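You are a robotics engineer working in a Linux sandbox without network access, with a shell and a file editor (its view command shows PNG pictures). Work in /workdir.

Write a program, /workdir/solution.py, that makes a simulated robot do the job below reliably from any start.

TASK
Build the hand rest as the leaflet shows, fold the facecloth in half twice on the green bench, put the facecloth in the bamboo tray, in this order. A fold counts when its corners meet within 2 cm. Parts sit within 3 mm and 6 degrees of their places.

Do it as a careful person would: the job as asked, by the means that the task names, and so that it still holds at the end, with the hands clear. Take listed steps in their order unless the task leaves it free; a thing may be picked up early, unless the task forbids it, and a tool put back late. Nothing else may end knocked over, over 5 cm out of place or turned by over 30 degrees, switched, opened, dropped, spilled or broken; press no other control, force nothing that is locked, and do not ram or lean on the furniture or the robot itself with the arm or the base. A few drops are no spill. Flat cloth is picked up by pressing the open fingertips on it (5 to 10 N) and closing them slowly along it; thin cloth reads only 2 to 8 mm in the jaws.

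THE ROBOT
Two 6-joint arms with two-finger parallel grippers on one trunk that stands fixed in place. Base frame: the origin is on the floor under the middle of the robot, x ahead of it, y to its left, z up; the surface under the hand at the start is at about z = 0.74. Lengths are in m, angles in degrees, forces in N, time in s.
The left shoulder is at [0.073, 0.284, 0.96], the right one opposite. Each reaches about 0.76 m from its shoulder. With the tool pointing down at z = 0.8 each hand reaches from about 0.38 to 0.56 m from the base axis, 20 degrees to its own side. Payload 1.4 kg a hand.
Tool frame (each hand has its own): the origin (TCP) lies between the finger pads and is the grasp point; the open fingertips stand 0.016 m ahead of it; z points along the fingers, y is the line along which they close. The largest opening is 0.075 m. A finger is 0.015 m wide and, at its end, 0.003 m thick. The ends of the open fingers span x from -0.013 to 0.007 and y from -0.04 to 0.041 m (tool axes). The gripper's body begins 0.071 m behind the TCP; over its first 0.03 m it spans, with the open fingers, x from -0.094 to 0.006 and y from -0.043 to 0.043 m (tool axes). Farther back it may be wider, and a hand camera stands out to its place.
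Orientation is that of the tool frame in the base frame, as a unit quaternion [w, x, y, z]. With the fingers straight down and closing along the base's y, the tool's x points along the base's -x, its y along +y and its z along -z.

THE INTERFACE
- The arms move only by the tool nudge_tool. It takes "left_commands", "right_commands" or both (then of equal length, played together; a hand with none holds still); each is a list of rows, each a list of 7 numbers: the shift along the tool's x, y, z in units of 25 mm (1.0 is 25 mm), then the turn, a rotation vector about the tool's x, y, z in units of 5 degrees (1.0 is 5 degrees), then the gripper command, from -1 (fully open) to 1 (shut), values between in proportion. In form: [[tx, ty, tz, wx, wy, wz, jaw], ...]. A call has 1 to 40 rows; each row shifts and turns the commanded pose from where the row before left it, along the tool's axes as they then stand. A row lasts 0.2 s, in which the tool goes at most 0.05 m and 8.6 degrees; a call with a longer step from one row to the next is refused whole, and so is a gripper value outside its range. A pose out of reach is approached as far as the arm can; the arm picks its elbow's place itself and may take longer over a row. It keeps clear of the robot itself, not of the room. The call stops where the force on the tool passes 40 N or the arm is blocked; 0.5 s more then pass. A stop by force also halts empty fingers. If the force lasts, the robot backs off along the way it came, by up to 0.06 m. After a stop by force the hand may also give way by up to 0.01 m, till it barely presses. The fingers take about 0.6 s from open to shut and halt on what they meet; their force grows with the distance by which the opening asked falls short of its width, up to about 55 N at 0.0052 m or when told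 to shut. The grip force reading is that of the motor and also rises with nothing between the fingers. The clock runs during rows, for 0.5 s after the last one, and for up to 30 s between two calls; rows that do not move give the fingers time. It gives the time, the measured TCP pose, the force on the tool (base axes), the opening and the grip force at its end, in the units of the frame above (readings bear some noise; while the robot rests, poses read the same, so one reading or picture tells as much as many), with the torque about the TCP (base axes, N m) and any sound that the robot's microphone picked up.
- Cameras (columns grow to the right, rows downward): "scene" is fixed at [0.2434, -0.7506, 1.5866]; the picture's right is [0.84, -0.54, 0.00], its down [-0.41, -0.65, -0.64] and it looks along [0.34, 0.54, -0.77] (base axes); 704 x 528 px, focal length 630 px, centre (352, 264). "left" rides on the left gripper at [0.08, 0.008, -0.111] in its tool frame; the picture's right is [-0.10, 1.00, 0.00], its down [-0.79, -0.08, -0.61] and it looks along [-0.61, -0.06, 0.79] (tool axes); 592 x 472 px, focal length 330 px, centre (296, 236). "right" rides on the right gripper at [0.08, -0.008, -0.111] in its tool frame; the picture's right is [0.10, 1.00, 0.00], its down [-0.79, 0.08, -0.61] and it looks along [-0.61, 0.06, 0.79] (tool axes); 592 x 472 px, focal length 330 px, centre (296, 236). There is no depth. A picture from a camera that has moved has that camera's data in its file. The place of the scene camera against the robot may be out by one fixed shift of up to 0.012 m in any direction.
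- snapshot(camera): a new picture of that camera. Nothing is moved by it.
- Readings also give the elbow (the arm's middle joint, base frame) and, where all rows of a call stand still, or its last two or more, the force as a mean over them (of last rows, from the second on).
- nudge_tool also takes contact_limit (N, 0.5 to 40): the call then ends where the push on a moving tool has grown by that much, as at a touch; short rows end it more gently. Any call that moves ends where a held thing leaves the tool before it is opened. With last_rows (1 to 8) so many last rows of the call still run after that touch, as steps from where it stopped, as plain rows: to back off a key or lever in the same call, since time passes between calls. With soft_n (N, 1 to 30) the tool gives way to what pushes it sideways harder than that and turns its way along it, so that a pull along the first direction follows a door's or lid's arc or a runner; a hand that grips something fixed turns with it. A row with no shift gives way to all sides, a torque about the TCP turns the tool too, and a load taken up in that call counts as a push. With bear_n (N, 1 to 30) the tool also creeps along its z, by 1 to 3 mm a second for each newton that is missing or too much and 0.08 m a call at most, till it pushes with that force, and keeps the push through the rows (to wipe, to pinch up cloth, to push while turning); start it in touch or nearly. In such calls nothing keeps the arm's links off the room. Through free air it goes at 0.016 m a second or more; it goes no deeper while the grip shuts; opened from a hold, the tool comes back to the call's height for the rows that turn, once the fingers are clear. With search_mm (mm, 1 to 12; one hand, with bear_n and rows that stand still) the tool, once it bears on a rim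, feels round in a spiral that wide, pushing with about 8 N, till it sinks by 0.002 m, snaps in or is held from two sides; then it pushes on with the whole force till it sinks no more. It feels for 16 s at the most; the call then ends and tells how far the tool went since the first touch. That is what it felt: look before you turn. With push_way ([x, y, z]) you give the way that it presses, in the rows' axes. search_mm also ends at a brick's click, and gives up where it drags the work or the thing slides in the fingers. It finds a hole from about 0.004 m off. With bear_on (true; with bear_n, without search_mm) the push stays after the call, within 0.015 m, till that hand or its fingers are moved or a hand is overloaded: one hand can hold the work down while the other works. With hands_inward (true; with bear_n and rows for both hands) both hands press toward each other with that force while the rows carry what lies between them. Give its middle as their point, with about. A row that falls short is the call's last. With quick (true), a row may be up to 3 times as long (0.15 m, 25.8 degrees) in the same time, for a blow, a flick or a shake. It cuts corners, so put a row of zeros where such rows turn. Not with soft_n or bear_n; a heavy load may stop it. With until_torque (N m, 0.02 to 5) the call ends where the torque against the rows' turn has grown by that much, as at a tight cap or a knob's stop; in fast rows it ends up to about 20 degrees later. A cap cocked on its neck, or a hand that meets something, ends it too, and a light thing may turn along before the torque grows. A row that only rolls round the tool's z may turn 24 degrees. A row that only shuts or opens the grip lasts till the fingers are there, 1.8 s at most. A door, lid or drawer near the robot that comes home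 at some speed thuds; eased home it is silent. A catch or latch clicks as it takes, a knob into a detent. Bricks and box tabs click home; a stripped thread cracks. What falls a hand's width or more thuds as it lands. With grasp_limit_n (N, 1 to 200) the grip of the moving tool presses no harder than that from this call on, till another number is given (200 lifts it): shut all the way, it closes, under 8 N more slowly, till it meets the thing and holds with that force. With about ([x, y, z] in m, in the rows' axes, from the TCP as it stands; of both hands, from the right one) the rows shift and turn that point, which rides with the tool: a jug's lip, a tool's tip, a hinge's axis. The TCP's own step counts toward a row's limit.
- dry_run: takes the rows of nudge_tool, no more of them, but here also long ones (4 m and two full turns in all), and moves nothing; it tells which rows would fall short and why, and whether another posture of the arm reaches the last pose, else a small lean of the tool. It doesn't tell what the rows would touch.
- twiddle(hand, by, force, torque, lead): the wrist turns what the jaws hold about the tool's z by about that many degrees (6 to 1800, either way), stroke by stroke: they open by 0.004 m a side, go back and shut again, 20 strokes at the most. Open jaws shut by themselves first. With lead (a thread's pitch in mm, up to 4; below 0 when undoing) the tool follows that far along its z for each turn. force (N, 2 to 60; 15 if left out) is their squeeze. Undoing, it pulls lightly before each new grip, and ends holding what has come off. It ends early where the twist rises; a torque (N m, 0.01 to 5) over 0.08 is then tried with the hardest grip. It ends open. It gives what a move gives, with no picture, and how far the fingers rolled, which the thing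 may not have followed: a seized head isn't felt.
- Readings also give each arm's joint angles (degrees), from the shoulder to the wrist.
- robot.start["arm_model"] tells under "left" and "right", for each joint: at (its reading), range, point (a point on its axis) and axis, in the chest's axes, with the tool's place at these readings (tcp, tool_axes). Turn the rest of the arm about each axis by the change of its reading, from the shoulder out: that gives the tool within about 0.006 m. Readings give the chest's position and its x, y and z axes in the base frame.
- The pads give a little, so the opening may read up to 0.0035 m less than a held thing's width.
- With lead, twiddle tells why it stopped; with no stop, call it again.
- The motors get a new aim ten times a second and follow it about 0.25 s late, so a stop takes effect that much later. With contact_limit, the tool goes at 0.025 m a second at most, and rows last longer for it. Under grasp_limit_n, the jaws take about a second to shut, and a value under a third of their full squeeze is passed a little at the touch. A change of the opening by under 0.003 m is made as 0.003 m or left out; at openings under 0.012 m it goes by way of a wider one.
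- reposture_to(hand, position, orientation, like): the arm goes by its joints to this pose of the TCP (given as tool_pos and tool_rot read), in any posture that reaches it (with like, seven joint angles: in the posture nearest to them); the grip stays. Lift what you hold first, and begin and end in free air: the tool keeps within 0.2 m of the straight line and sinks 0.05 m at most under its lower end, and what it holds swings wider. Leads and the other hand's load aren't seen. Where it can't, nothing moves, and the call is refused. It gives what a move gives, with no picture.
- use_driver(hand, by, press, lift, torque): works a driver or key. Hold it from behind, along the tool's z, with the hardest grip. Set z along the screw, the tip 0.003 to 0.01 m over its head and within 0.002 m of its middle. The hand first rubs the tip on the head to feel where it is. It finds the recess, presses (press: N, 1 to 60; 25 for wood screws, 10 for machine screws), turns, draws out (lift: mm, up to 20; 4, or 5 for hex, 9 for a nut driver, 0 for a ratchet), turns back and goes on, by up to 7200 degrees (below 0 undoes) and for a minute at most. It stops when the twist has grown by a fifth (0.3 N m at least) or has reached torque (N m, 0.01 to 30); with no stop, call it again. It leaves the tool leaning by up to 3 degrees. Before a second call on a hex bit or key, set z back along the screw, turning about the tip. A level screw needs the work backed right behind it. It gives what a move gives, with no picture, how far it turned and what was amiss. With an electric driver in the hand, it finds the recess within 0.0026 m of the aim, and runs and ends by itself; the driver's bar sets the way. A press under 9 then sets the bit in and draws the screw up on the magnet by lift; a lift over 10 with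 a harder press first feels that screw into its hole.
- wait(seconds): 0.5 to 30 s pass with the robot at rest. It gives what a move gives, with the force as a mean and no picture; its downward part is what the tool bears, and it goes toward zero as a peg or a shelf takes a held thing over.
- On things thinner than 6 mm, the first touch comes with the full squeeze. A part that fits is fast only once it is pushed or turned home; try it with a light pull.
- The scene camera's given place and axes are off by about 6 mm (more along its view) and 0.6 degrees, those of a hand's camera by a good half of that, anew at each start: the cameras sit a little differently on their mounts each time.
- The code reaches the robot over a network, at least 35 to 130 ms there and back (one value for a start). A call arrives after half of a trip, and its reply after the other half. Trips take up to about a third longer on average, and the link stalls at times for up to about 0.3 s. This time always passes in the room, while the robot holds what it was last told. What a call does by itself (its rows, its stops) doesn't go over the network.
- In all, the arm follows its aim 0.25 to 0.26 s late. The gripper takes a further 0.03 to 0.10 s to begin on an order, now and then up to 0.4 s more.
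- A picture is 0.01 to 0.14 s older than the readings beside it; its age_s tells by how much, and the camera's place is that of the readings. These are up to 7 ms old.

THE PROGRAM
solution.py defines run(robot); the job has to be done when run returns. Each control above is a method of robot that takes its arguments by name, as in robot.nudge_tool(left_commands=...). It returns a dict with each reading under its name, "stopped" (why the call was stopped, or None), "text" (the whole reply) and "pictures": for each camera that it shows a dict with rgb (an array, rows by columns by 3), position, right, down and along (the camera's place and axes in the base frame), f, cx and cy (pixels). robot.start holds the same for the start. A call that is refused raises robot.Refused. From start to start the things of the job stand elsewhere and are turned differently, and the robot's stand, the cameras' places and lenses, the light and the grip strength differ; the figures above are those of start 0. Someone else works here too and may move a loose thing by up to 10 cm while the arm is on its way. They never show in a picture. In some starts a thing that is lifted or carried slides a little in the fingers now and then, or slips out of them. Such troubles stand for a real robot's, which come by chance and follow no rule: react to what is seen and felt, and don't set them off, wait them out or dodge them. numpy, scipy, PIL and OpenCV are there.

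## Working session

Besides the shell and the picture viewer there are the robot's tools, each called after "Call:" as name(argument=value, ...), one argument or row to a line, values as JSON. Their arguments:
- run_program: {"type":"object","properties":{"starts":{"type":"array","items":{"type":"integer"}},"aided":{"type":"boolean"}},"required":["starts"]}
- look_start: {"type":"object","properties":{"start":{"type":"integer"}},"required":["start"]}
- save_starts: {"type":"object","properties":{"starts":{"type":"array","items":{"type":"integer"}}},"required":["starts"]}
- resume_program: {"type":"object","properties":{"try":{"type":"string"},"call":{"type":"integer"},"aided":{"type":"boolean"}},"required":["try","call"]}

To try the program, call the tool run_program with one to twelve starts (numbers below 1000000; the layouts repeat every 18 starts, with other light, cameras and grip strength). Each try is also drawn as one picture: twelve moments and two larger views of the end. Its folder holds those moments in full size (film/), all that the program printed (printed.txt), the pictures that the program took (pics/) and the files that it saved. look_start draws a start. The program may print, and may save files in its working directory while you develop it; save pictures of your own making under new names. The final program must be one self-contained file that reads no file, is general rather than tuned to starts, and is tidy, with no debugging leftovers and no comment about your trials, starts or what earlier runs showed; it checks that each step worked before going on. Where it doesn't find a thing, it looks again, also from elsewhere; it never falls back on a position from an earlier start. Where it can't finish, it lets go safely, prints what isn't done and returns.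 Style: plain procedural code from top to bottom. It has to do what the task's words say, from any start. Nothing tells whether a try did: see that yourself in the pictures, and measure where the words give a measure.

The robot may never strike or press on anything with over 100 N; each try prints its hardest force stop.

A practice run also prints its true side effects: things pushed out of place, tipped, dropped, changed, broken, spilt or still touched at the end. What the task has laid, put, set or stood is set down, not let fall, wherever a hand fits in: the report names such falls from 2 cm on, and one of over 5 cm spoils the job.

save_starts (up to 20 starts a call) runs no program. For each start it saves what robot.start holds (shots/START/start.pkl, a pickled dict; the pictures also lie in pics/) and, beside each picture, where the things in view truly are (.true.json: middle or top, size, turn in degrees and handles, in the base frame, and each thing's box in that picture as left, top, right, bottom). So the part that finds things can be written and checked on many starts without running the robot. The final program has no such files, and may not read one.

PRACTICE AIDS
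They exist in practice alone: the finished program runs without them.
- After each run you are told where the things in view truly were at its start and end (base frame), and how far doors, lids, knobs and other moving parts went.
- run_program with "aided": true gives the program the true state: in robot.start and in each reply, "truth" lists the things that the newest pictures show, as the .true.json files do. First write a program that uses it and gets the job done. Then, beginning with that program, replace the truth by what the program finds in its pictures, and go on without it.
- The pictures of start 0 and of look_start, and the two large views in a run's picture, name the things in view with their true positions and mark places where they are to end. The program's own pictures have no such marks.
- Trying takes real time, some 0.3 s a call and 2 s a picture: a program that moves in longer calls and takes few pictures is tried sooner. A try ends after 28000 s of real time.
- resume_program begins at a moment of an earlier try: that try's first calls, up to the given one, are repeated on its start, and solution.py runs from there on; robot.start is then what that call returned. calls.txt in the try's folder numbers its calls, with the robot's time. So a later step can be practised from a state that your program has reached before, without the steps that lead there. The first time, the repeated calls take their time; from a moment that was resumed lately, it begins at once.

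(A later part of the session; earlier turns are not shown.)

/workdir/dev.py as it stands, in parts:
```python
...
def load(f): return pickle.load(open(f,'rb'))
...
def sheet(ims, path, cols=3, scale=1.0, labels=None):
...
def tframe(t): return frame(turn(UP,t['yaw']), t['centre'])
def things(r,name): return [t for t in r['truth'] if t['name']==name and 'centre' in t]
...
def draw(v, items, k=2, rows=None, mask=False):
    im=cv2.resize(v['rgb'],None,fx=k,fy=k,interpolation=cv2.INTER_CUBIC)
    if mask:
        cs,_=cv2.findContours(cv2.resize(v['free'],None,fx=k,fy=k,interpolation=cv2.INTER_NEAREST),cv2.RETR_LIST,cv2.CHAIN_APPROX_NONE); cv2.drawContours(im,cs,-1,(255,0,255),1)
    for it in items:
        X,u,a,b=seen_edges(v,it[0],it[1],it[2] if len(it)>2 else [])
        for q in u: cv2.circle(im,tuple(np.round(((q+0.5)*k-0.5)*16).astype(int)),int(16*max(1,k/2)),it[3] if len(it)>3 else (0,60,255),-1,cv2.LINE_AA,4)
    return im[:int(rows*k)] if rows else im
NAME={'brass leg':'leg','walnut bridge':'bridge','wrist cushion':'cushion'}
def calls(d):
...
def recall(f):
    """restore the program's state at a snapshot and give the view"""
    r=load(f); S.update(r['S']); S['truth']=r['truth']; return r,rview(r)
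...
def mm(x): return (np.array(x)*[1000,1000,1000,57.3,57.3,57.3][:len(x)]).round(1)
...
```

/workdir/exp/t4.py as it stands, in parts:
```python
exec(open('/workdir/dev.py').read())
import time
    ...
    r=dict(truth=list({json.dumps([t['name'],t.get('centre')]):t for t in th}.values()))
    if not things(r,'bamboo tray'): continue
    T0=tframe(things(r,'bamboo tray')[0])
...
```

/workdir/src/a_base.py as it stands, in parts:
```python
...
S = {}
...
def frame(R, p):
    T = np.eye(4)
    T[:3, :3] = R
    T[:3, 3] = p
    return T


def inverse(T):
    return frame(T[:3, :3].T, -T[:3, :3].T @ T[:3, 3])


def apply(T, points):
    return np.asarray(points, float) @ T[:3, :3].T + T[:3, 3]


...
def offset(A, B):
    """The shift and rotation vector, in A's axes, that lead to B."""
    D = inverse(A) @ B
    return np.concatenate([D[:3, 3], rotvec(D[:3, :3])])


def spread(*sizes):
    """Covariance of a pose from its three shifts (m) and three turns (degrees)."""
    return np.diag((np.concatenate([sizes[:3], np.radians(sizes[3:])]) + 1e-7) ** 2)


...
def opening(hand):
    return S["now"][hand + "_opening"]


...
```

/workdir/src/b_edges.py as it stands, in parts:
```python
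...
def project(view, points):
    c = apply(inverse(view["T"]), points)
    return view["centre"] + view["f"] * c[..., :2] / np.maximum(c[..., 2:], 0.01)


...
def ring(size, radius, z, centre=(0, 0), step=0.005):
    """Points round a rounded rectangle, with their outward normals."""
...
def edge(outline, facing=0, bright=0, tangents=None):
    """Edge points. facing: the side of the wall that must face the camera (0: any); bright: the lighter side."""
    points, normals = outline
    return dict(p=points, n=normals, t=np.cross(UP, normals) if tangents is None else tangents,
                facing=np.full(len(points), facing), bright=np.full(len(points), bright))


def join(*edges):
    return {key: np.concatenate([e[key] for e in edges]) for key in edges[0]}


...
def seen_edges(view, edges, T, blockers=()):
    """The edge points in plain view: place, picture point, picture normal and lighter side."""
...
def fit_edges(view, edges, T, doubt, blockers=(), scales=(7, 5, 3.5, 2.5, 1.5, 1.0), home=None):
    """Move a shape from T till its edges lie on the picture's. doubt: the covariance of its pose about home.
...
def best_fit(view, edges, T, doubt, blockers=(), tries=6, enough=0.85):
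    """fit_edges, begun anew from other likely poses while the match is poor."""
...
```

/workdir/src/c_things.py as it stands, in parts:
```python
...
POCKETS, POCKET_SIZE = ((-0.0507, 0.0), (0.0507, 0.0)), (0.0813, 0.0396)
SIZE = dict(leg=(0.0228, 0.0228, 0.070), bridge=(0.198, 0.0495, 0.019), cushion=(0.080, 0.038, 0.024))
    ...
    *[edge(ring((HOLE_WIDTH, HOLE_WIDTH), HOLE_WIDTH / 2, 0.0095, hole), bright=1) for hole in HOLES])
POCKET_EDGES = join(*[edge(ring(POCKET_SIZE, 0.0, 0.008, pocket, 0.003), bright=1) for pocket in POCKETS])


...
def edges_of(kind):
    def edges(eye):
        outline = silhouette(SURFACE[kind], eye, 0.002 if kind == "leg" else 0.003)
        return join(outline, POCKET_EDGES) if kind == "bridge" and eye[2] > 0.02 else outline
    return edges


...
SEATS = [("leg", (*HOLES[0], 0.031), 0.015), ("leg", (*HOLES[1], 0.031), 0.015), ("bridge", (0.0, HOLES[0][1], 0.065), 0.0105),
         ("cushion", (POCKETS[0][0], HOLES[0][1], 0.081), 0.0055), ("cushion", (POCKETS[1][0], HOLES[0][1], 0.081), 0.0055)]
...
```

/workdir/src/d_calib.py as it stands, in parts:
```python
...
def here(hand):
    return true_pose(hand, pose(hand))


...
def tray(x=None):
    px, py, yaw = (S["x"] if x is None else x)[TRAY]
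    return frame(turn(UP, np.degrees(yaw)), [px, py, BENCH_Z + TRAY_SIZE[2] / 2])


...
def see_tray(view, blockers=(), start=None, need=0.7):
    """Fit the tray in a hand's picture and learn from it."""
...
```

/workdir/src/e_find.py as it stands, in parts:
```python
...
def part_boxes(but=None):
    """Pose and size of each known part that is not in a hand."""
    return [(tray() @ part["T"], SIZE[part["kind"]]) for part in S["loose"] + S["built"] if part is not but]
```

View /workdir/pics/a.png

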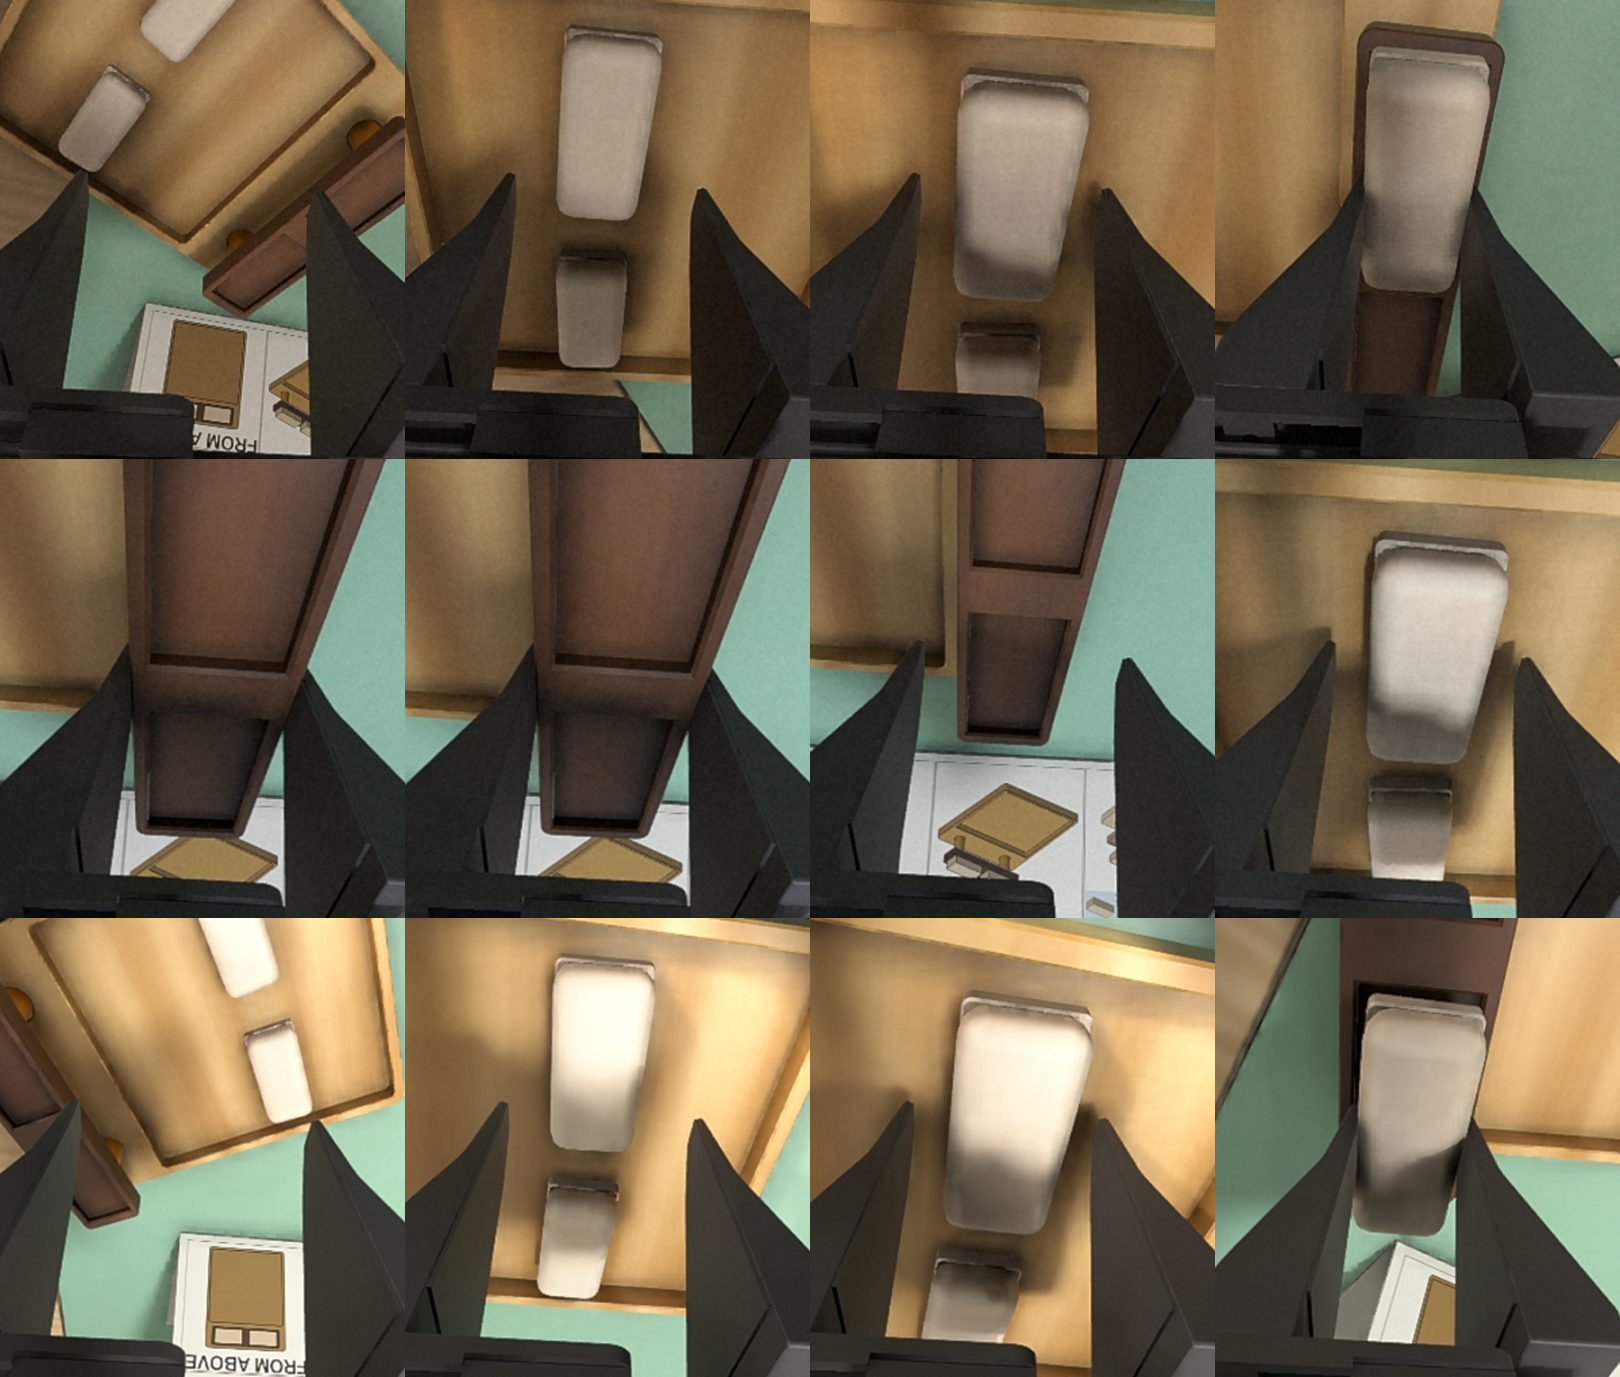

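```bash
cd /workdir && python3 - <<'E'
import re
p='/workdir/src/c_things.py'; s=open(p).read()
s=s.replace('''POCKET_EDGES = join(*[edge(ring(POCKET_SIZE, 0.0, 0.008, pocket, 0.003), bright=1) for pocket in POCKETS])
''','''TOP_EDGES = dict(bridge=join(*[edge(ring(POCKET_SIZE, 0.0, 0.008, pocket, 0.003), bright=1) for pocket in POCKETS]),
                 cushion=edge(ring(SIZE["cushion"][:2], 0.003, -0.007, step=0.003), facing=1, bright=-1))
''')
s=s.replace('''return join(outline, POCKET_EDGES) if kind == "bridge" and eye[2] > 0.02 else outline''','''return join(outline, TOP_EDGES[kind]) if kind in TOP_EDGES and eye[2] > 0.02 else outline''')
open(p,'w').write(s)
E
cat > exp/t5.py <<'E'
exec(open('/workdir/dev.py').read())
ims=[]
def true_parts(r,name):
    t=things(r,'bamboo tray')
    if not t: return []
    return [(tray()@inverse(tframe(t[0]))@tframe(p),p.get('tilt',0)) for p in things(r,name)]
for d,ns in (('008_start5',(21,22,23)),('008_start15',(21,22,23))):
    for n in ns:
        f=glob.glob(f'/workdir/runs/{d}/snap_{n:03d}*')[0]
        r,v=recall(f)
        Ts=[T for T,t in true_parts(r,'wrist cushion')]
        T=min(Ts,key=lambda T:np.linalg.norm(T[:3,3]-v['tool'][:3,3]))
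        see_tray(v,[(T,SIZE['cushion'])]+part_boxes())
        Ts=[T for T,t in true_parts(r,'wrist cushion')]
        T=min(Ts,key=lambda T:np.linalg.norm(T[:3,3]-v['tool'][:3,3]))
        fit=fit_edges(v,edges_of('cushion'),T,spread(.002,.002,.001,.5,.5,1),scales=(2.5,1.5,1))
        print(d,n,fit['share'],fit['count'],mm(offset(T,fit['T'])))
        im=draw(v,[(edges_of('cushion'),fit['T'])],k=3,mask=True)
        ims.append(im[3*65:3*330,3*220:3*390])
sheet(ims,'/workdir/pics/a.png',3,1.0)
E
python3 exp/t5.py
```

```text
008_start5 21 0.91933673620224 98 [-0.2 -0.1 -0.4  0.1  0.3  0.1]
008_start5 22 0.8745971322059631 98 [-0.2 -0.2 -0.5  0.1  0.5  0.1]
008_start5 23 0.7237751483917236 64 [ 1.   0.4 -1.3  0.   0.1 -0.7]
008_start15 21 0.8872072696685791 98 [-0.2 -0.  -0.5 -0.  -0.3 -0. ]
008_start15 22 0.8620433211326599 98 [-0.3 -0.  -0.4 -0.2 -0.6  0.1]
008_start15 23 0.7255394458770752 64 [-0.2  1.8 -0.5  0.1 -0.1  0.3]
```

View /workdir/pics/a.png

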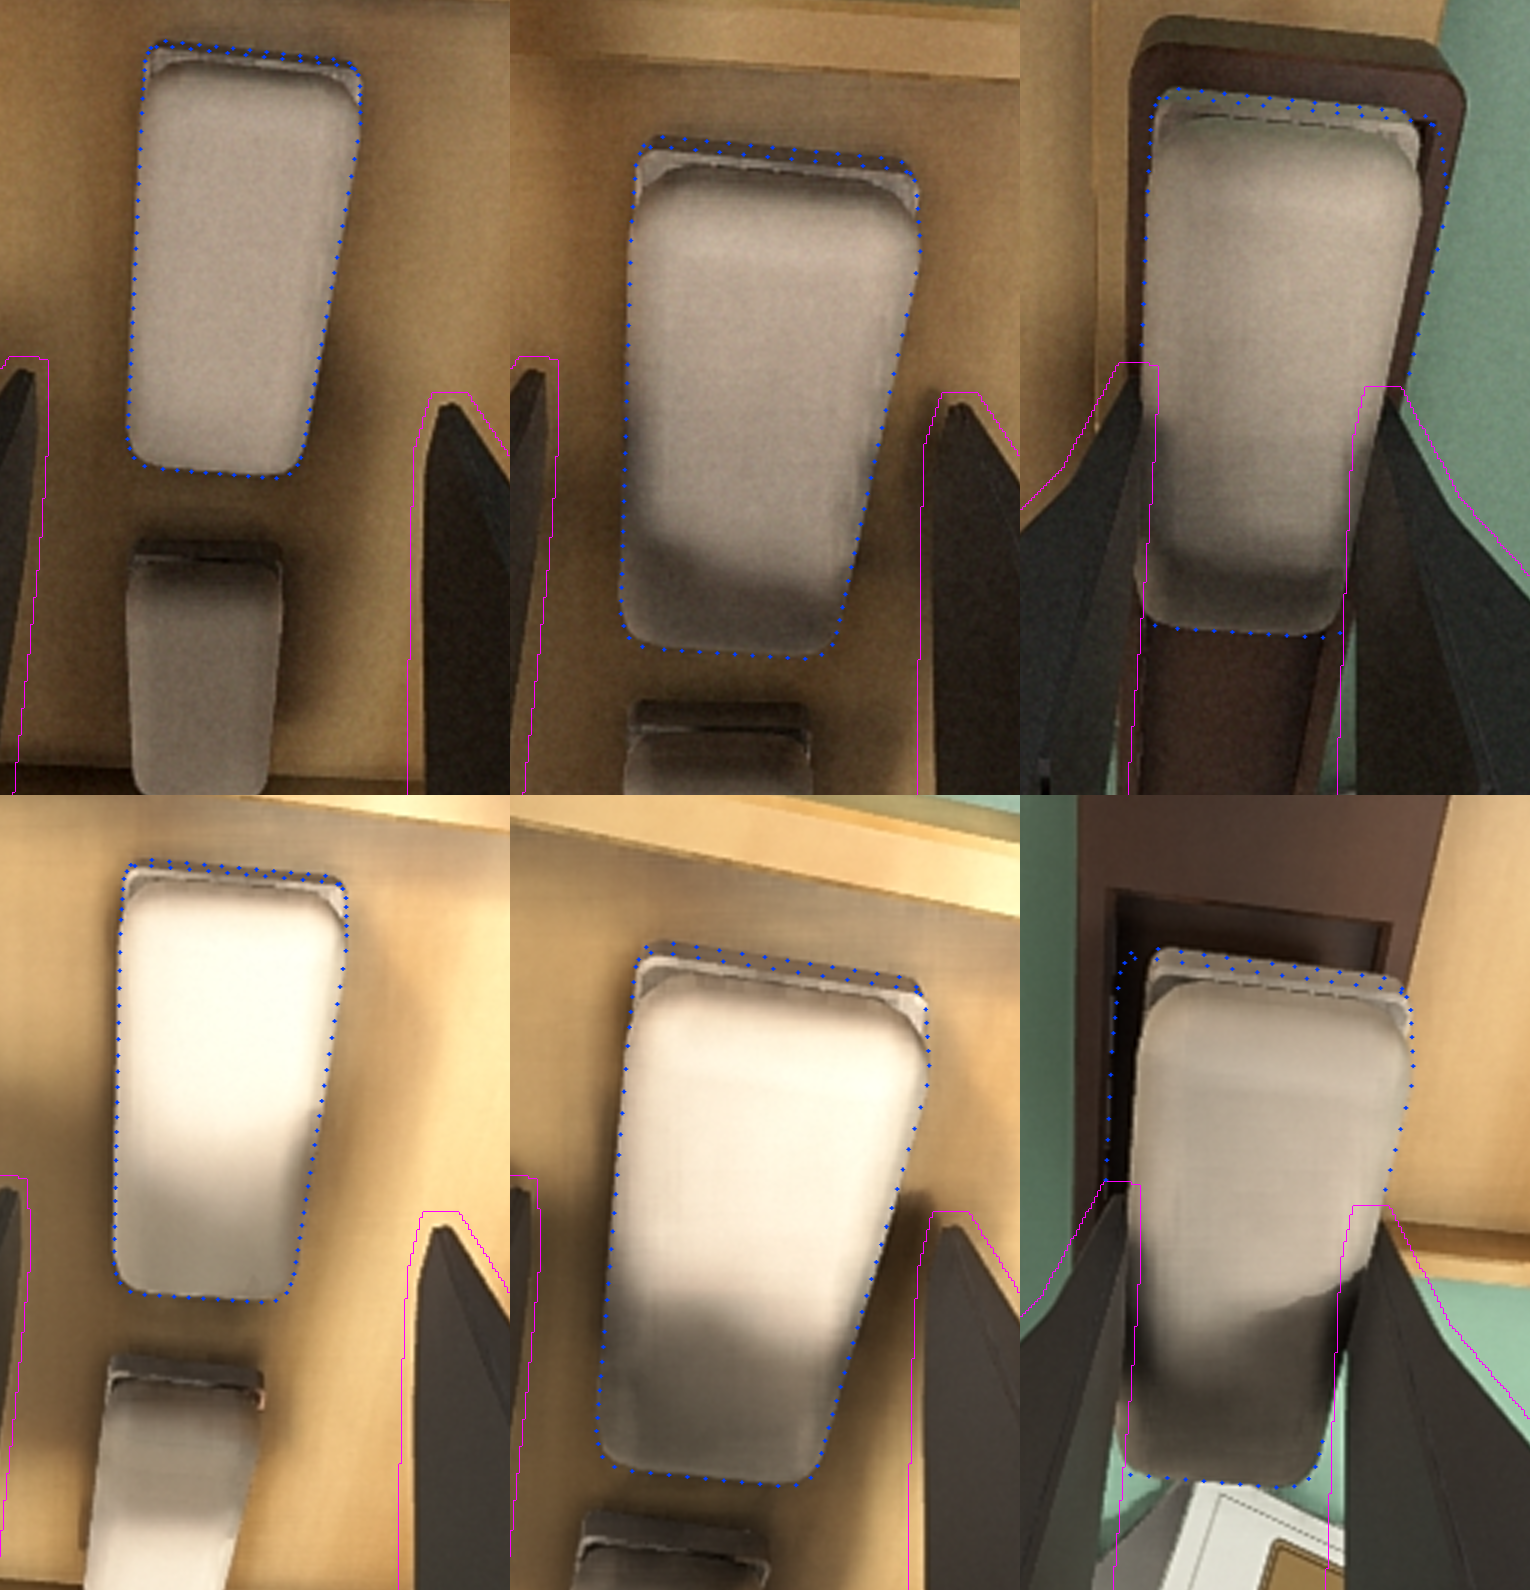

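```bash
cd /workdir && cat > exp/t6.py <<'E'
exec(open('/workdir/dev.py').read())
# list jumps of things that were not in the hand, and changes of the in-hand place
for d in sorted(glob.glob('/workdir/runs/'+sys.argv[1])):
    prev={}; out=[]; hprev=None
    for f in sorted(glob.glob(d+'/snap_*.pkl')):
        r=load(f); S.update(r['S']); S['now']=r['now']
        if not r['truth']: continue
        h=r['cam']
        tool=here(h) if h!='scene' else None
        cur={}
        for t in r['truth']:
            if 'centre' in t and t['name'] in ('brass leg','walnut bridge','wrist cushion','bamboo tray','facecloth'):
                cur.setdefault(t['name'],[]).append(np.array(t['centre']))
        for name,ps in cur.items():
            for p in ps:
                if name in prev and tool is not None:
                    dd=min(np.linalg.norm(p-q) for q in prev[name])
                    if dd>0.006 and np.linalg.norm(p-tool[:3,3])>0.035 and not (name in NAME and p[2]>0.8 or abs(p[2]-0.782)<0.002 and name=='brass leg' and False):
                        out.append(f"{os.path.basename(f)[5:8]} t={r['now']['t']:.0f} {name} {dd*1000:.0f}mm z={p[2]}")
            prev[name]=prev.get(name,[])+ps
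    print(os.path.basename(d),out)
E
python3 exp/t6.py '008_*'
```

```text
008_start1 ['011 t=73 brass leg 21mm z=0.782', '017 t=99 brass leg 17mm z=0.782', '040 t=225 walnut bridge 101mm z=0.749', '040 t=225 wrist cushion 140mm z=0.752', '042 t=236 wrist cushion 67mm z=0.774']
008_start12 ['007 t=45 brass leg 23mm z=0.782', '016 t=81 brass leg 16mm z=0.782']
008_start13 ['009 t=45 brass leg 22mm z=0.782', '015 t=67 brass leg 23mm z=0.782']
008_start14 ['007 t=41 brass leg 21mm z=0.782', '013 t=72 brass leg 25mm z=0.782']
008_start15 ['007 t=37 brass leg 23mm z=0.782', '013 t=60 brass leg 24mm z=0.782']
008_start16 ['010 t=54 brass leg 26mm z=0.782', '011 t=57 brass leg 49mm z=0.766', '012 t=62 brass leg 151mm z=0.752', '025 t=124 brass leg 21mm z=0.782']
008_start17 ['007 t=44 brass leg 24mm z=0.782', '013 t=70 brass leg 23mm z=0.782']
008_start2 ['013 t=78 brass leg 24mm z=0.782', '019 t=101 brass leg 24mm z=0.782']
008_start3 ['007 t=43 brass leg 21mm z=0.782', '013 t=71 brass leg 26mm z=0.782']
008_start5 ['007 t=39 brass leg 19mm z=0.782', '013 t=67 brass leg 18mm z=0.782']
008_start6 ['010 t=54 brass leg 24mm z=0.782', '016 t=78 brass leg 24mm z=0.782']
008_start8 ['007 t=41 brass leg 23mm z=0.782', '016 t=96 brass leg 18mm z=0.782']
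```

```bash
cd /workdir && grep -v "  tray" runs/008_start16/log.txt | cut -c1-200 | head -60
```

```text
[  12.1] locate right 0.9282744526863098 424 [ 0.4822 -0.3004  0.7521]
[  12.1]   loose [('l', [-49.3, -115.4, 30.7], np.float64(1.0)), ('l', [63.7, -122.7, 7.3], np.float64(-0.0)), ('b', [-0.2, 24.8, 5.7], np.float64(1.0)), ('c', [-55.9, -51.9, 7.6], np.float64(1.0)), (
[  12.1] [[([-51.0, -115.9, 31.0], 0, 0), ([39.0, -116.3, 31.0], 0, 0)], [([-0.4, 25.0, 5.0], 1, 0)], [([-57.1, -52.0, 8.0], -2, 0), ([55.9, -52.0, 8.0], 2, 0)]]
[  12.1] ===== 0 leg right 8 [ -49.3 -115.4   30.7] lean 0.0
[  18.4]   part 0.93 103 0.94 [-0.4 -0.4 -0.1  0.  -0.1  0.3]
[  22.1]   part 0.93 103 0.97 [ 0.   0.6 -0.2 -0.1 -0.1 -0.4]
[  23.9] closed     r p=[ 0.4349 -0.4146  0.7965] err=[1.1 1.7 2.7] rot=[-0.1 -0.3  0. ] F=[0.3, -0.1, 3.6] open=0.0227 ff=53.5 stop=None
[  28.5]   hand 0.93 48 1.0 [-1.   0.1  0.5 -0.3  0.8  0. ]
[  28.5]   est [-68.  105.3  61.2] [([-68.9, 106.8, 64.0], -90, 1), ([39.0, -116.3, 31.0], 0, 0)]
[  30.0]   hand 0.88 47 1.0 [-0.5  0.   0.5 -0.2  0.8  0. ]
[  30.0]   est [-70.1 110.2  56.3] [([-72.0, 112.8, 59.0], -90, 1), ([39.0, -116.3, 31.0], 0, 0)]
[  31.4]   hand 0.87 47 1.0 [-0.4 -0.1  0.7  0.   0.2 -0. ]
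[  31.4]   est [-68.7 111.1  54. ] [([-70.0, 113.8, 57.0], -90, 2), ([39.0, -116.3, 31.0], 0, 0)]
[  32.9]   over [-0.2  0.2 19.8  0.  -0.4  0.2]
[  35.3] pressed    r p=[ 0.4109 -0.1793  0.8076] err=[ 0.7  0.4 27.4] rot=[-0.3  0.1 -0.1] F=[-0.1, -3.1, 11.7] open=0.0227 ff=53.1 stop=None
[  35.3]   high 8.3 [-0.4  1.   8.3  0.3 -0.4  0.4]
[  38.6]   hand 0.86 47 0.97 [-0.3  0.1  0.5  0.2  0.3  0. ]
[  38.6]   est [-71.2 110.1  59.6] [([-73.0, 112.7, 63.0], -90, 3), ([39.0, -116.3, 31.0], 0, 0)]
[  40.1]   hand 0.87 47 0.99 [-0.3  0.1  0.4  0.1  0.3 -0. ]
[  40.1]   est [-70.1 110.4  58.8] [([-72.0, 113.8, 63.0], -90, 3), ([39.0, -116.3, 31.0], 0, 0)]
[  41.5]   hand 0.89 47 1.0 [-0.2  0.   0.3  0.1  0.2 -0. ]
[  41.5]   est [-68.7 110.5  54. ] [([-71.0, 113.8, 58.0], -90, 3), ([39.0, -116.3, 31.0], 0, 0)]
[  44.2]   over [-0.5  0.6 20.1  0.3  0.3 -0.1]
[  51.6] pressed    r p=[ 0.4112 -0.1796  0.7977] err=[0. 0. 0.] rot=[0. 0. 0.] F=[0.7, 0.9, -0.6] open=0.0227 ff=52.8 stop=stopped in row 5 (right hand): it sank and bears again, or is held from two 
[  51.6]   high -2.8 [ 0.1  0.9 -2.8 -1.5 -0.8 -0. ]
[  54.5]   sits 0 0.89 103 1.0 [ 2.1 -1.7 -0.4 -1.1 -2.4 -0.1] [([-69.9, 110.8, 31.0], -90, 0), ([39.0, -116.3, 31.0], 0, 0)]
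[  54.5] ===== 1 leg right 232 [  63.7 -122.7    7.3] lean 55.0
[  57.4]   part 0.26 103 -0.11 [ 0.   2.8 -2.6 -1.1  0.  -0. ]
[  62.1]   loose [('b', [-0.2, 24.8, 5.9], np.float64(1.0)), ('c', [-55.9, -52.0, 7.5], np.float64(1.0)), ('c', [57.5, -51.9, 7.8], np.float64(1.0))]
[  64.3]   loose [('b', [-0.0, 25.1, 6.0], np.float64(1.0)), ('c', [-55.5, -51.8, 7.5], np.float64(1.0)), ('c', [57.8, -51.7, 7.9], np.float64(1.0))]
[  67.2]   loose [('b', [0.7, 25.8, 4.6], np.float64(1.0)), ('c', [58.3, -51.0, 7.5], np.float64(1.0)), ('c', [-55.7, -51.0, 7.2], np.float64(1.0))]
[  70.6]   loose [('b', [0.1, 24.3, 5.1], np.float64(1.0)), ('c', [58.6, -52.8, 7.7], np.float64(1.0)), ('c', [-56.0, -53.0, 7.2], np.float64(1.0))]
[  73.6]   loose [('l', [-105.7, -251.7, 0.1], np.float64(0.0)), ('b', [-0.9, 24.5, 6.3], np.float64(1.0)), ('c', [58.0, -52.1, 7.9], np.float64(1.0)), ('c', [-56.6, -52.0, 7.9], np.float64(1.0))]
[  73.6] ===== 1 leg right 114 [-105.7 -251.7    0.1] lean 65.0
[  78.1]   part 0.97 104 0.73 [-0.1  0.8  0.2  0.1  0.1  0. ]
[  81.3]   part 0.88 103 0.87 [-0.3 -1.1  0.6 -0.1  0.2  0. ]
[  83.4] closed     r p=[ 0.3605 -0.5255  0.7556] err=[ 2.  -0.4  0.4] rot=[-0.2 -0.5  0.2] F=[0.0, 0.3, 1.7] open=0.0227 ff=52.6 stop=None
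[  91.4]   hand 0.94 35 0.0 [ 0.1  0.2 -0.5  0.  -0.8  0.1]
[  91.4]   est [ 63.8 108.9  56.6] [([-69.9, 110.8, 31.0], -90, 0), ([65.1, 108.2, 56.0], 77, 179)]
[  92.8]   hand 0.93 35 1.0 [ 0.1  0.  -0.  -0.  -0.1 -0.1]
[  92.8]   est [ 70.5 111.1  57.5] [([-69.9, 110.8, 31.0], -90, 0), ([72.1, 110.3, 57.0], 78, 179)]
[  94.3]   hand 0.91 35 1.0 [-0.1 -0.  -0.  -0.  -0.  -0. ]
[  94.3]   est [ 70.7 110.6  51.9] [([-69.9, 110.8, 31.0], -90, 0), ([72.1, 110.3, 52.0], 78, 179)]
[  95.7]   over [ 0.4 -0.2 20.  -0.5  0.1  0.1]
[  98.2] pressed    r p=[ 0.5555 -0.1796  0.8184] err=[-0.2  3.3 23.5] rot=[-0.   3.  -1.5] F=[-6.8, -0.7, 6.0] open=0.0227 ff=53.5 stop=None
[  98.2]   high 10.5 [-0.2  1.1 10.5 -1.5 -3.9  0.7]
[ 101.3]   hand 0.94 35 1.0 [ 0.  -0.  -0.  -0.   0.1 -0.1]
[ 101.3]   est [ 69.8 111.7  59.4] [([-68.9, 110.8, 31.0], -90, 0), ([71.1, 112.3, 59.0], 78, 177)]
[ 102.7]   hand 0.91 35 0.0 [-0.1  0.1 -0.   0.1  0.3  0.3]
[ 102.7]   est [ 67.8 111.5  56.2] [([-68.9, 110.8, 31.0], -90, 0), ([69.1, 111.2, 56.0], 78, 179)]
[ 104.2]   hand 0.93 35 1.0 [ 0.  -0.1  0.  -0.  -0.3 -0.1]
[ 104.2]   est [ 69.5 111.   56.7] [([-68.9, 110.8, 31.0], -90, 0), ([71.1, 111.3, 56.0], 78, 180)]
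[ 109.3]   over [ 0.2 -0.1 17.4  0.1  0.1 -0.1]
[ 120.8] pressed    r p=[ 0.5577 -0.1855  0.8108] err=[0. 0. 0.] rot=[0. 0. 0.] F=[2.2, 3.3, -0.8] open=0.0227 ff=52.5 stop=stopped in row 5 (right hand): it sank and bears again, or is held from two 
[ 120.8]   high 2.9 [ 6.4  0.2  2.9  0.4 -4.9  0. ]
[ 123.7]   sits 1 0.86 103 1.0 [ 0.  -0.8 -0.1 -1.2 -1.2  0.1] [([-69.9, 110.6, 31.0], -89, 0), ([69.1, 112.5, 31.0], 79, 180)]
[ 123.7] ===== 2 bridge right 21 [-0.9 24.5  6.3] lean 0.0
[ 129.6]   part 0.82 274 0.92 [ 0.2  0.1 -0.1  0.   0.3 -0.1]
[ 133.0]   part 0.8 254 0.88 [-0.5  0.1 -0.1  0.   0.   0.2]
[ 135.0] closed     r p=[ 0.4849 -0.2714  0.7667] err=[-0.9  2.9 -5.9] rot=[-2.   0.2  0.3] F=[-0.8, 0.3, -0.3] open=0.0498 ff=54.2 stop=None
```

```bash
cd /workdir && cat > exp/t7.py <<'E'
exec(open('/workdir/dev.py').read())
def true_parts(r,name):
    t=things(r,'bamboo tray')
    if not t: return []
    return [(tray()@inverse(tframe(t[0]))@tframe(p),p.get('tilt',0),apply(inverse(tframe(t[0])),p['centre'])) for p in things(r,name)]
for d in sorted(glob.glob('/workdir/runs/008_*')):
    for f in sorted(glob.glob(d+'/snap_*.pkl')):
        r,v=recall(f)
        if len(S['built'])<3 or S['now'][r['cam']+'_opening']<0.045: continue
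        for T,tilt,loc in true_parts(r,'wrist cushion'):
            if abs(loc[2]-0.082)>0.006 or abs(loc[1]-.111)>.01: continue
            idx=3 if loc[0]<0 else 4
            B=tray()@frame(np.eye(3),SEATS[2][1])
            cush=[(tray()@frame(np.eye(3),SEATS[k][1]),SIZE['cushion']) for k in (3,4)]
            r,v=recall(f)
            ft=see_tray(v,cush+part_boxes())
            B=tray()@frame(np.eye(3),SEATS[2][1])
            cush=[(tray()@frame(np.eye(3),SEATS[k][1]),SIZE['cushion']) for k in (3,4)]
            fb=best_fit(v,edges_of('bridge'),B,spread(.0015,.0015,.0007,.3,.3,.5),cush)
            seat=fb['T']@frame(np.eye(3),np.subtract(SEATS[idx][1],SEATS[2][1]))
            fc=best_fit(v,edges_of('cushion'),seat,spread(.002,.002,.002,1.5,3,1.5),[(fb['T'],SIZE['bridge']),cush[4-idx]],enough=0.9)
            X,u,a,_=seen_edges(v,edges_of('cushion'),fc['T'],[(fb['T'],SIZE['bridge']),cush[4-idx]])
            if len(X)<25: continue
            u0=project(v,apply(seat@inverse(fc['T']),X))
            e=np.abs(((u-u0)*a).sum(1))*np.linalg.norm(X-v['T'][:3,3],axis=1)/v['f']*1000
            print(os.path.basename(d)[4:],os.path.basename(f)[5:8],idx,'truth',mm(loc),tilt,'| br',round(fb['share'],2),fb['count'],'| cu',round(fc['share'],2),fc['count'],mm(offset(seat,fc['T'])),'disp',np.percentile(e,90).round(1),'dist',np.linalg.norm(seat[:3,3]-v['T'][:3,3]).round(2))
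E
python3 exp/t7.py | cut -c1-170
```

```text
start1 036 3 truth [-50.  112.4  81. ] 0 | br 0.94 125 | cu 0.97 84 [0.7 0.4 0.3 0.6 2.8 0.2] disp 1.2 dist 0.18
start12 029 3 truth [-58. 111.  84.] 5 | br 0.94 103 | cu 0.63 99 [ 0.3  0.4  2.8 -1.4  4.2  0.1] disp 1.5 dist 0.2
start12 038 4 truth [ 51. 112.  81.] 0 | br 0.96 36 | cu 0.94 86 [1.1 0.3 0.7 0.7 2.5 0.3] disp 2.9 dist 0.17
start12 039 3 truth [-58. 110.  84.] 5 | br 0.82 99 | cu 0.81 66 [-4.6  2.5 -1.5 -0.   4.  -0.2] disp 6.7 dist 0.29
start12 039 4 truth [ 51. 112.  81.] 0 | br 0.82 99 | cu 0.94 31 [1.  0.5 0.3 0.1 0.1 1. ] disp 1.1 dist 0.34
start13 028 3 truth [-52.2 113.   81. ] 0 | br 0.96 165 | cu 0.99 83 [-0.3  0.4  0.3  0.2  2.8  0.2] disp 0.9 dist 0.19
start13 034 4 truth [ 49.6 112.3  81. ] 0 | br 0.96 79 | cu 0.98 84 [-2.1  0.4  1.3  0.3  2.5  0.2] disp 1.8 dist 0.2
start13 035 3 truth [-52.2 113.   81. ] 0 | br 0.94 108 | cu 0.98 38 [-0.5 -0.2 -0.4 -0.1 -1.4  0.1] disp 1.0 dist 0.34
start13 035 4 truth [ 49.6 112.3  81. ] 0 | br 0.94 108 | cu 0.87 63 [-0.2 -0.1 -1.4 -0.4  1.1  0.1] disp 1.4 dist 0.36
start15 026 3 truth [-50.8 113.1  81. ] 0 | br 0.75 53 | cu 0.98 85 [ 0.  -0.   1.7 -0.5 -3.3 -0.4] disp 0.7 dist 0.19
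start15 038 4 truth [ 54.2 110.5  87. ] 11 | br 0.91 159 | cu 0.7 85 [ 2.1 -2.5  1.6 -0.2  2.5 -0.6] disp 3.1 dist 0.22
start15 038 3 truth [-50.4 111.8  81. ] 0 | br 0.91 159 | cu 0.98 85 [ 0.   0.2  1.2 -0.1 -2.7  0. ] disp 1.4 dist 0.27
start15 039 4 truth [ 54.2 110.5  87. ] 11 | br 0.87 95 | cu 0.79 71 [ 2.5 -1.2  1.9  0.8 -3.2  1.1] disp 3.3 dist 0.31
start15 039 3 truth [-50.4 111.8  81. ] 0 | br 0.87 95 | cu 0.92 40 [-0.1  1.   0.  -0.4 -2.5  0.9] disp 1.7 dist 0.35
start16 044 3 truth [-51.9 112.3  81. ] 0 | br 0.96 150 | cu 0.98 87 [-0.5  0.3  0.7 -1.4  1.9 -0. ] disp 0.7 dist 0.22
start16 050 4 truth [ 51.2 110.9  81. ] 0 | br 0.97 59 | cu 0.97 84 [0.5 0.3 1.5 0.3 3.6 0.1] disp 1.8 dist 0.21
start16 051 3 truth [-51.9 111.3  81. ] 0 | br 0.85 90 | cu 0.95 65 [-0.1  0.9 -1.1 -0.1  1.3  0. ] disp 1.1 dist 0.3
start17 026 3 truth [-52.2 113.   81. ] 0 | br 0.93 127 | cu 0.99 86 [-0.9  0.6  1.6 -0.5  3.1  0.2] disp 0.8 dist 0.2
start17 029 3 truth [-52.2 113.   81. ] 0 | br 0.94 87 | cu 0.91 55 [ 0.1  0.3 -1.2 -0.3  0.9  0.5] disp 1.1 dist 0.3
start17 035 4 truth [ 50.4 112.6  81. ] 0 | br 0.75 37 | cu 0.92 86 [-0.9  4.2  1.5 -0.3  2.6  0.1] disp 4.8 dist 0.18
start17 036 3 truth [-50.8 113.   81. ] 0 | br 0.93 90 | cu 0.91 58 [ 0.4  0.  -0.9 -0.5  1.   0.1] disp 1.0 dist 0.31
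start3 029 3 truth [-51.8 109.9  81. ] 0 | br 0.71 47 | cu 0.98 85 [-0.8 -2.2  1.4 -0.5 -3.1 -0. ] disp 2.6 dist 0.2
start3 035 4 truth [ 51.  111.2  81. ] 0 | br 0.9 142 | cu 0.98 85 [ 0.4 -0.   0.9 -0.4 -2.8 -0.3] disp 0.6 dist 0.2
start3 035 3 truth [-50.8 110.   81. ] 0 | br 0.9 142 | cu 0.97 86 [ 1.  -0.2  1.4 -0.3 -2.5 -0.2] disp 0.9 dist 0.26
start3 036 4 truth [ 51.  111.2  81. ] 0 | br 0.87 57 | cu 0.99 78 [ 0.3 -0.2 -0.2 -0.6 -1.  -0.5] disp 0.6 dist 0.27
start3 036 3 truth [-50.8 110.   81. ] 0 | br 0.87 57 | cu 0.98 64 [-0.1 -0.5 -0.2 -0.2 -1.4 -0.3] disp 0.7 dist 0.32
start5 026 3 truth [-53.5 111.9  84. ] 4 | br 0.96 116 | cu 0.96 87 [-2.7  0.   1.5 -1.9  3.3  0.6] disp 3.0 dist 0.2
start5 032 4 truth [ 51.2 111.8  81. ] 0 | br 0.98 42 | cu 0.99 87 [-1.1  0.5  1.  -1.3  2.3 -0. ] disp 1.0 dist 0.2
start5 033 3 truth [-54.4 111.5  84. ] 4 | br 0.95 94 | cu 0.74 45 [-2.8  1.   0.7  0.   1.4  0.2] disp 4.0 dist 0.32
start5 033 4 truth [ 51.2 111.8  81. ] 0 | br 0.95 94 | cu 0.9 55 [-0.1  0.5 -0.8 -0.7  2.   0. ] disp 1.2 dist 0.36
start8 029 3 truth [-51.  111.6  81. ] 0 | br 0.98 42 | cu 0.93 84 [-0.4 -0.3  0.8 -0.4 -3.7 -0.1] disp 1.6 dist 0.19
start8 035 4 truth [ 50.8 111.   81. ] 0 | br 0.92 103 | cu 0.95 85 [-0.3 -0.3  0.8 -0.5 -2.1 -0. ] disp 0.6 dist 0.19
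start8 035 3 truth [-51.  111.6  81. ] 0 | br 0.92 103 | cu 0.94 88 [ 0.6 -0.2  0.9 -0.1 -4.   0.2] disp 1.3 dist 0.25
start8 036 4 truth [ 50.8 111.   81. ] 0 | br 0.94 86 | cu 0.95 26 [-0.6 -0.8 -0.7 -0.1 -1.   0.2] disp 1.5 dist 0.33
start8 036 3 truth [-51.  111.6  81. ] 0 | br 0.94 86 | cu 0.78 46 [ 0.2 -0.5 -1.9 -0.  -0.6 -0.5] disp 1.9 dist 0.36
```

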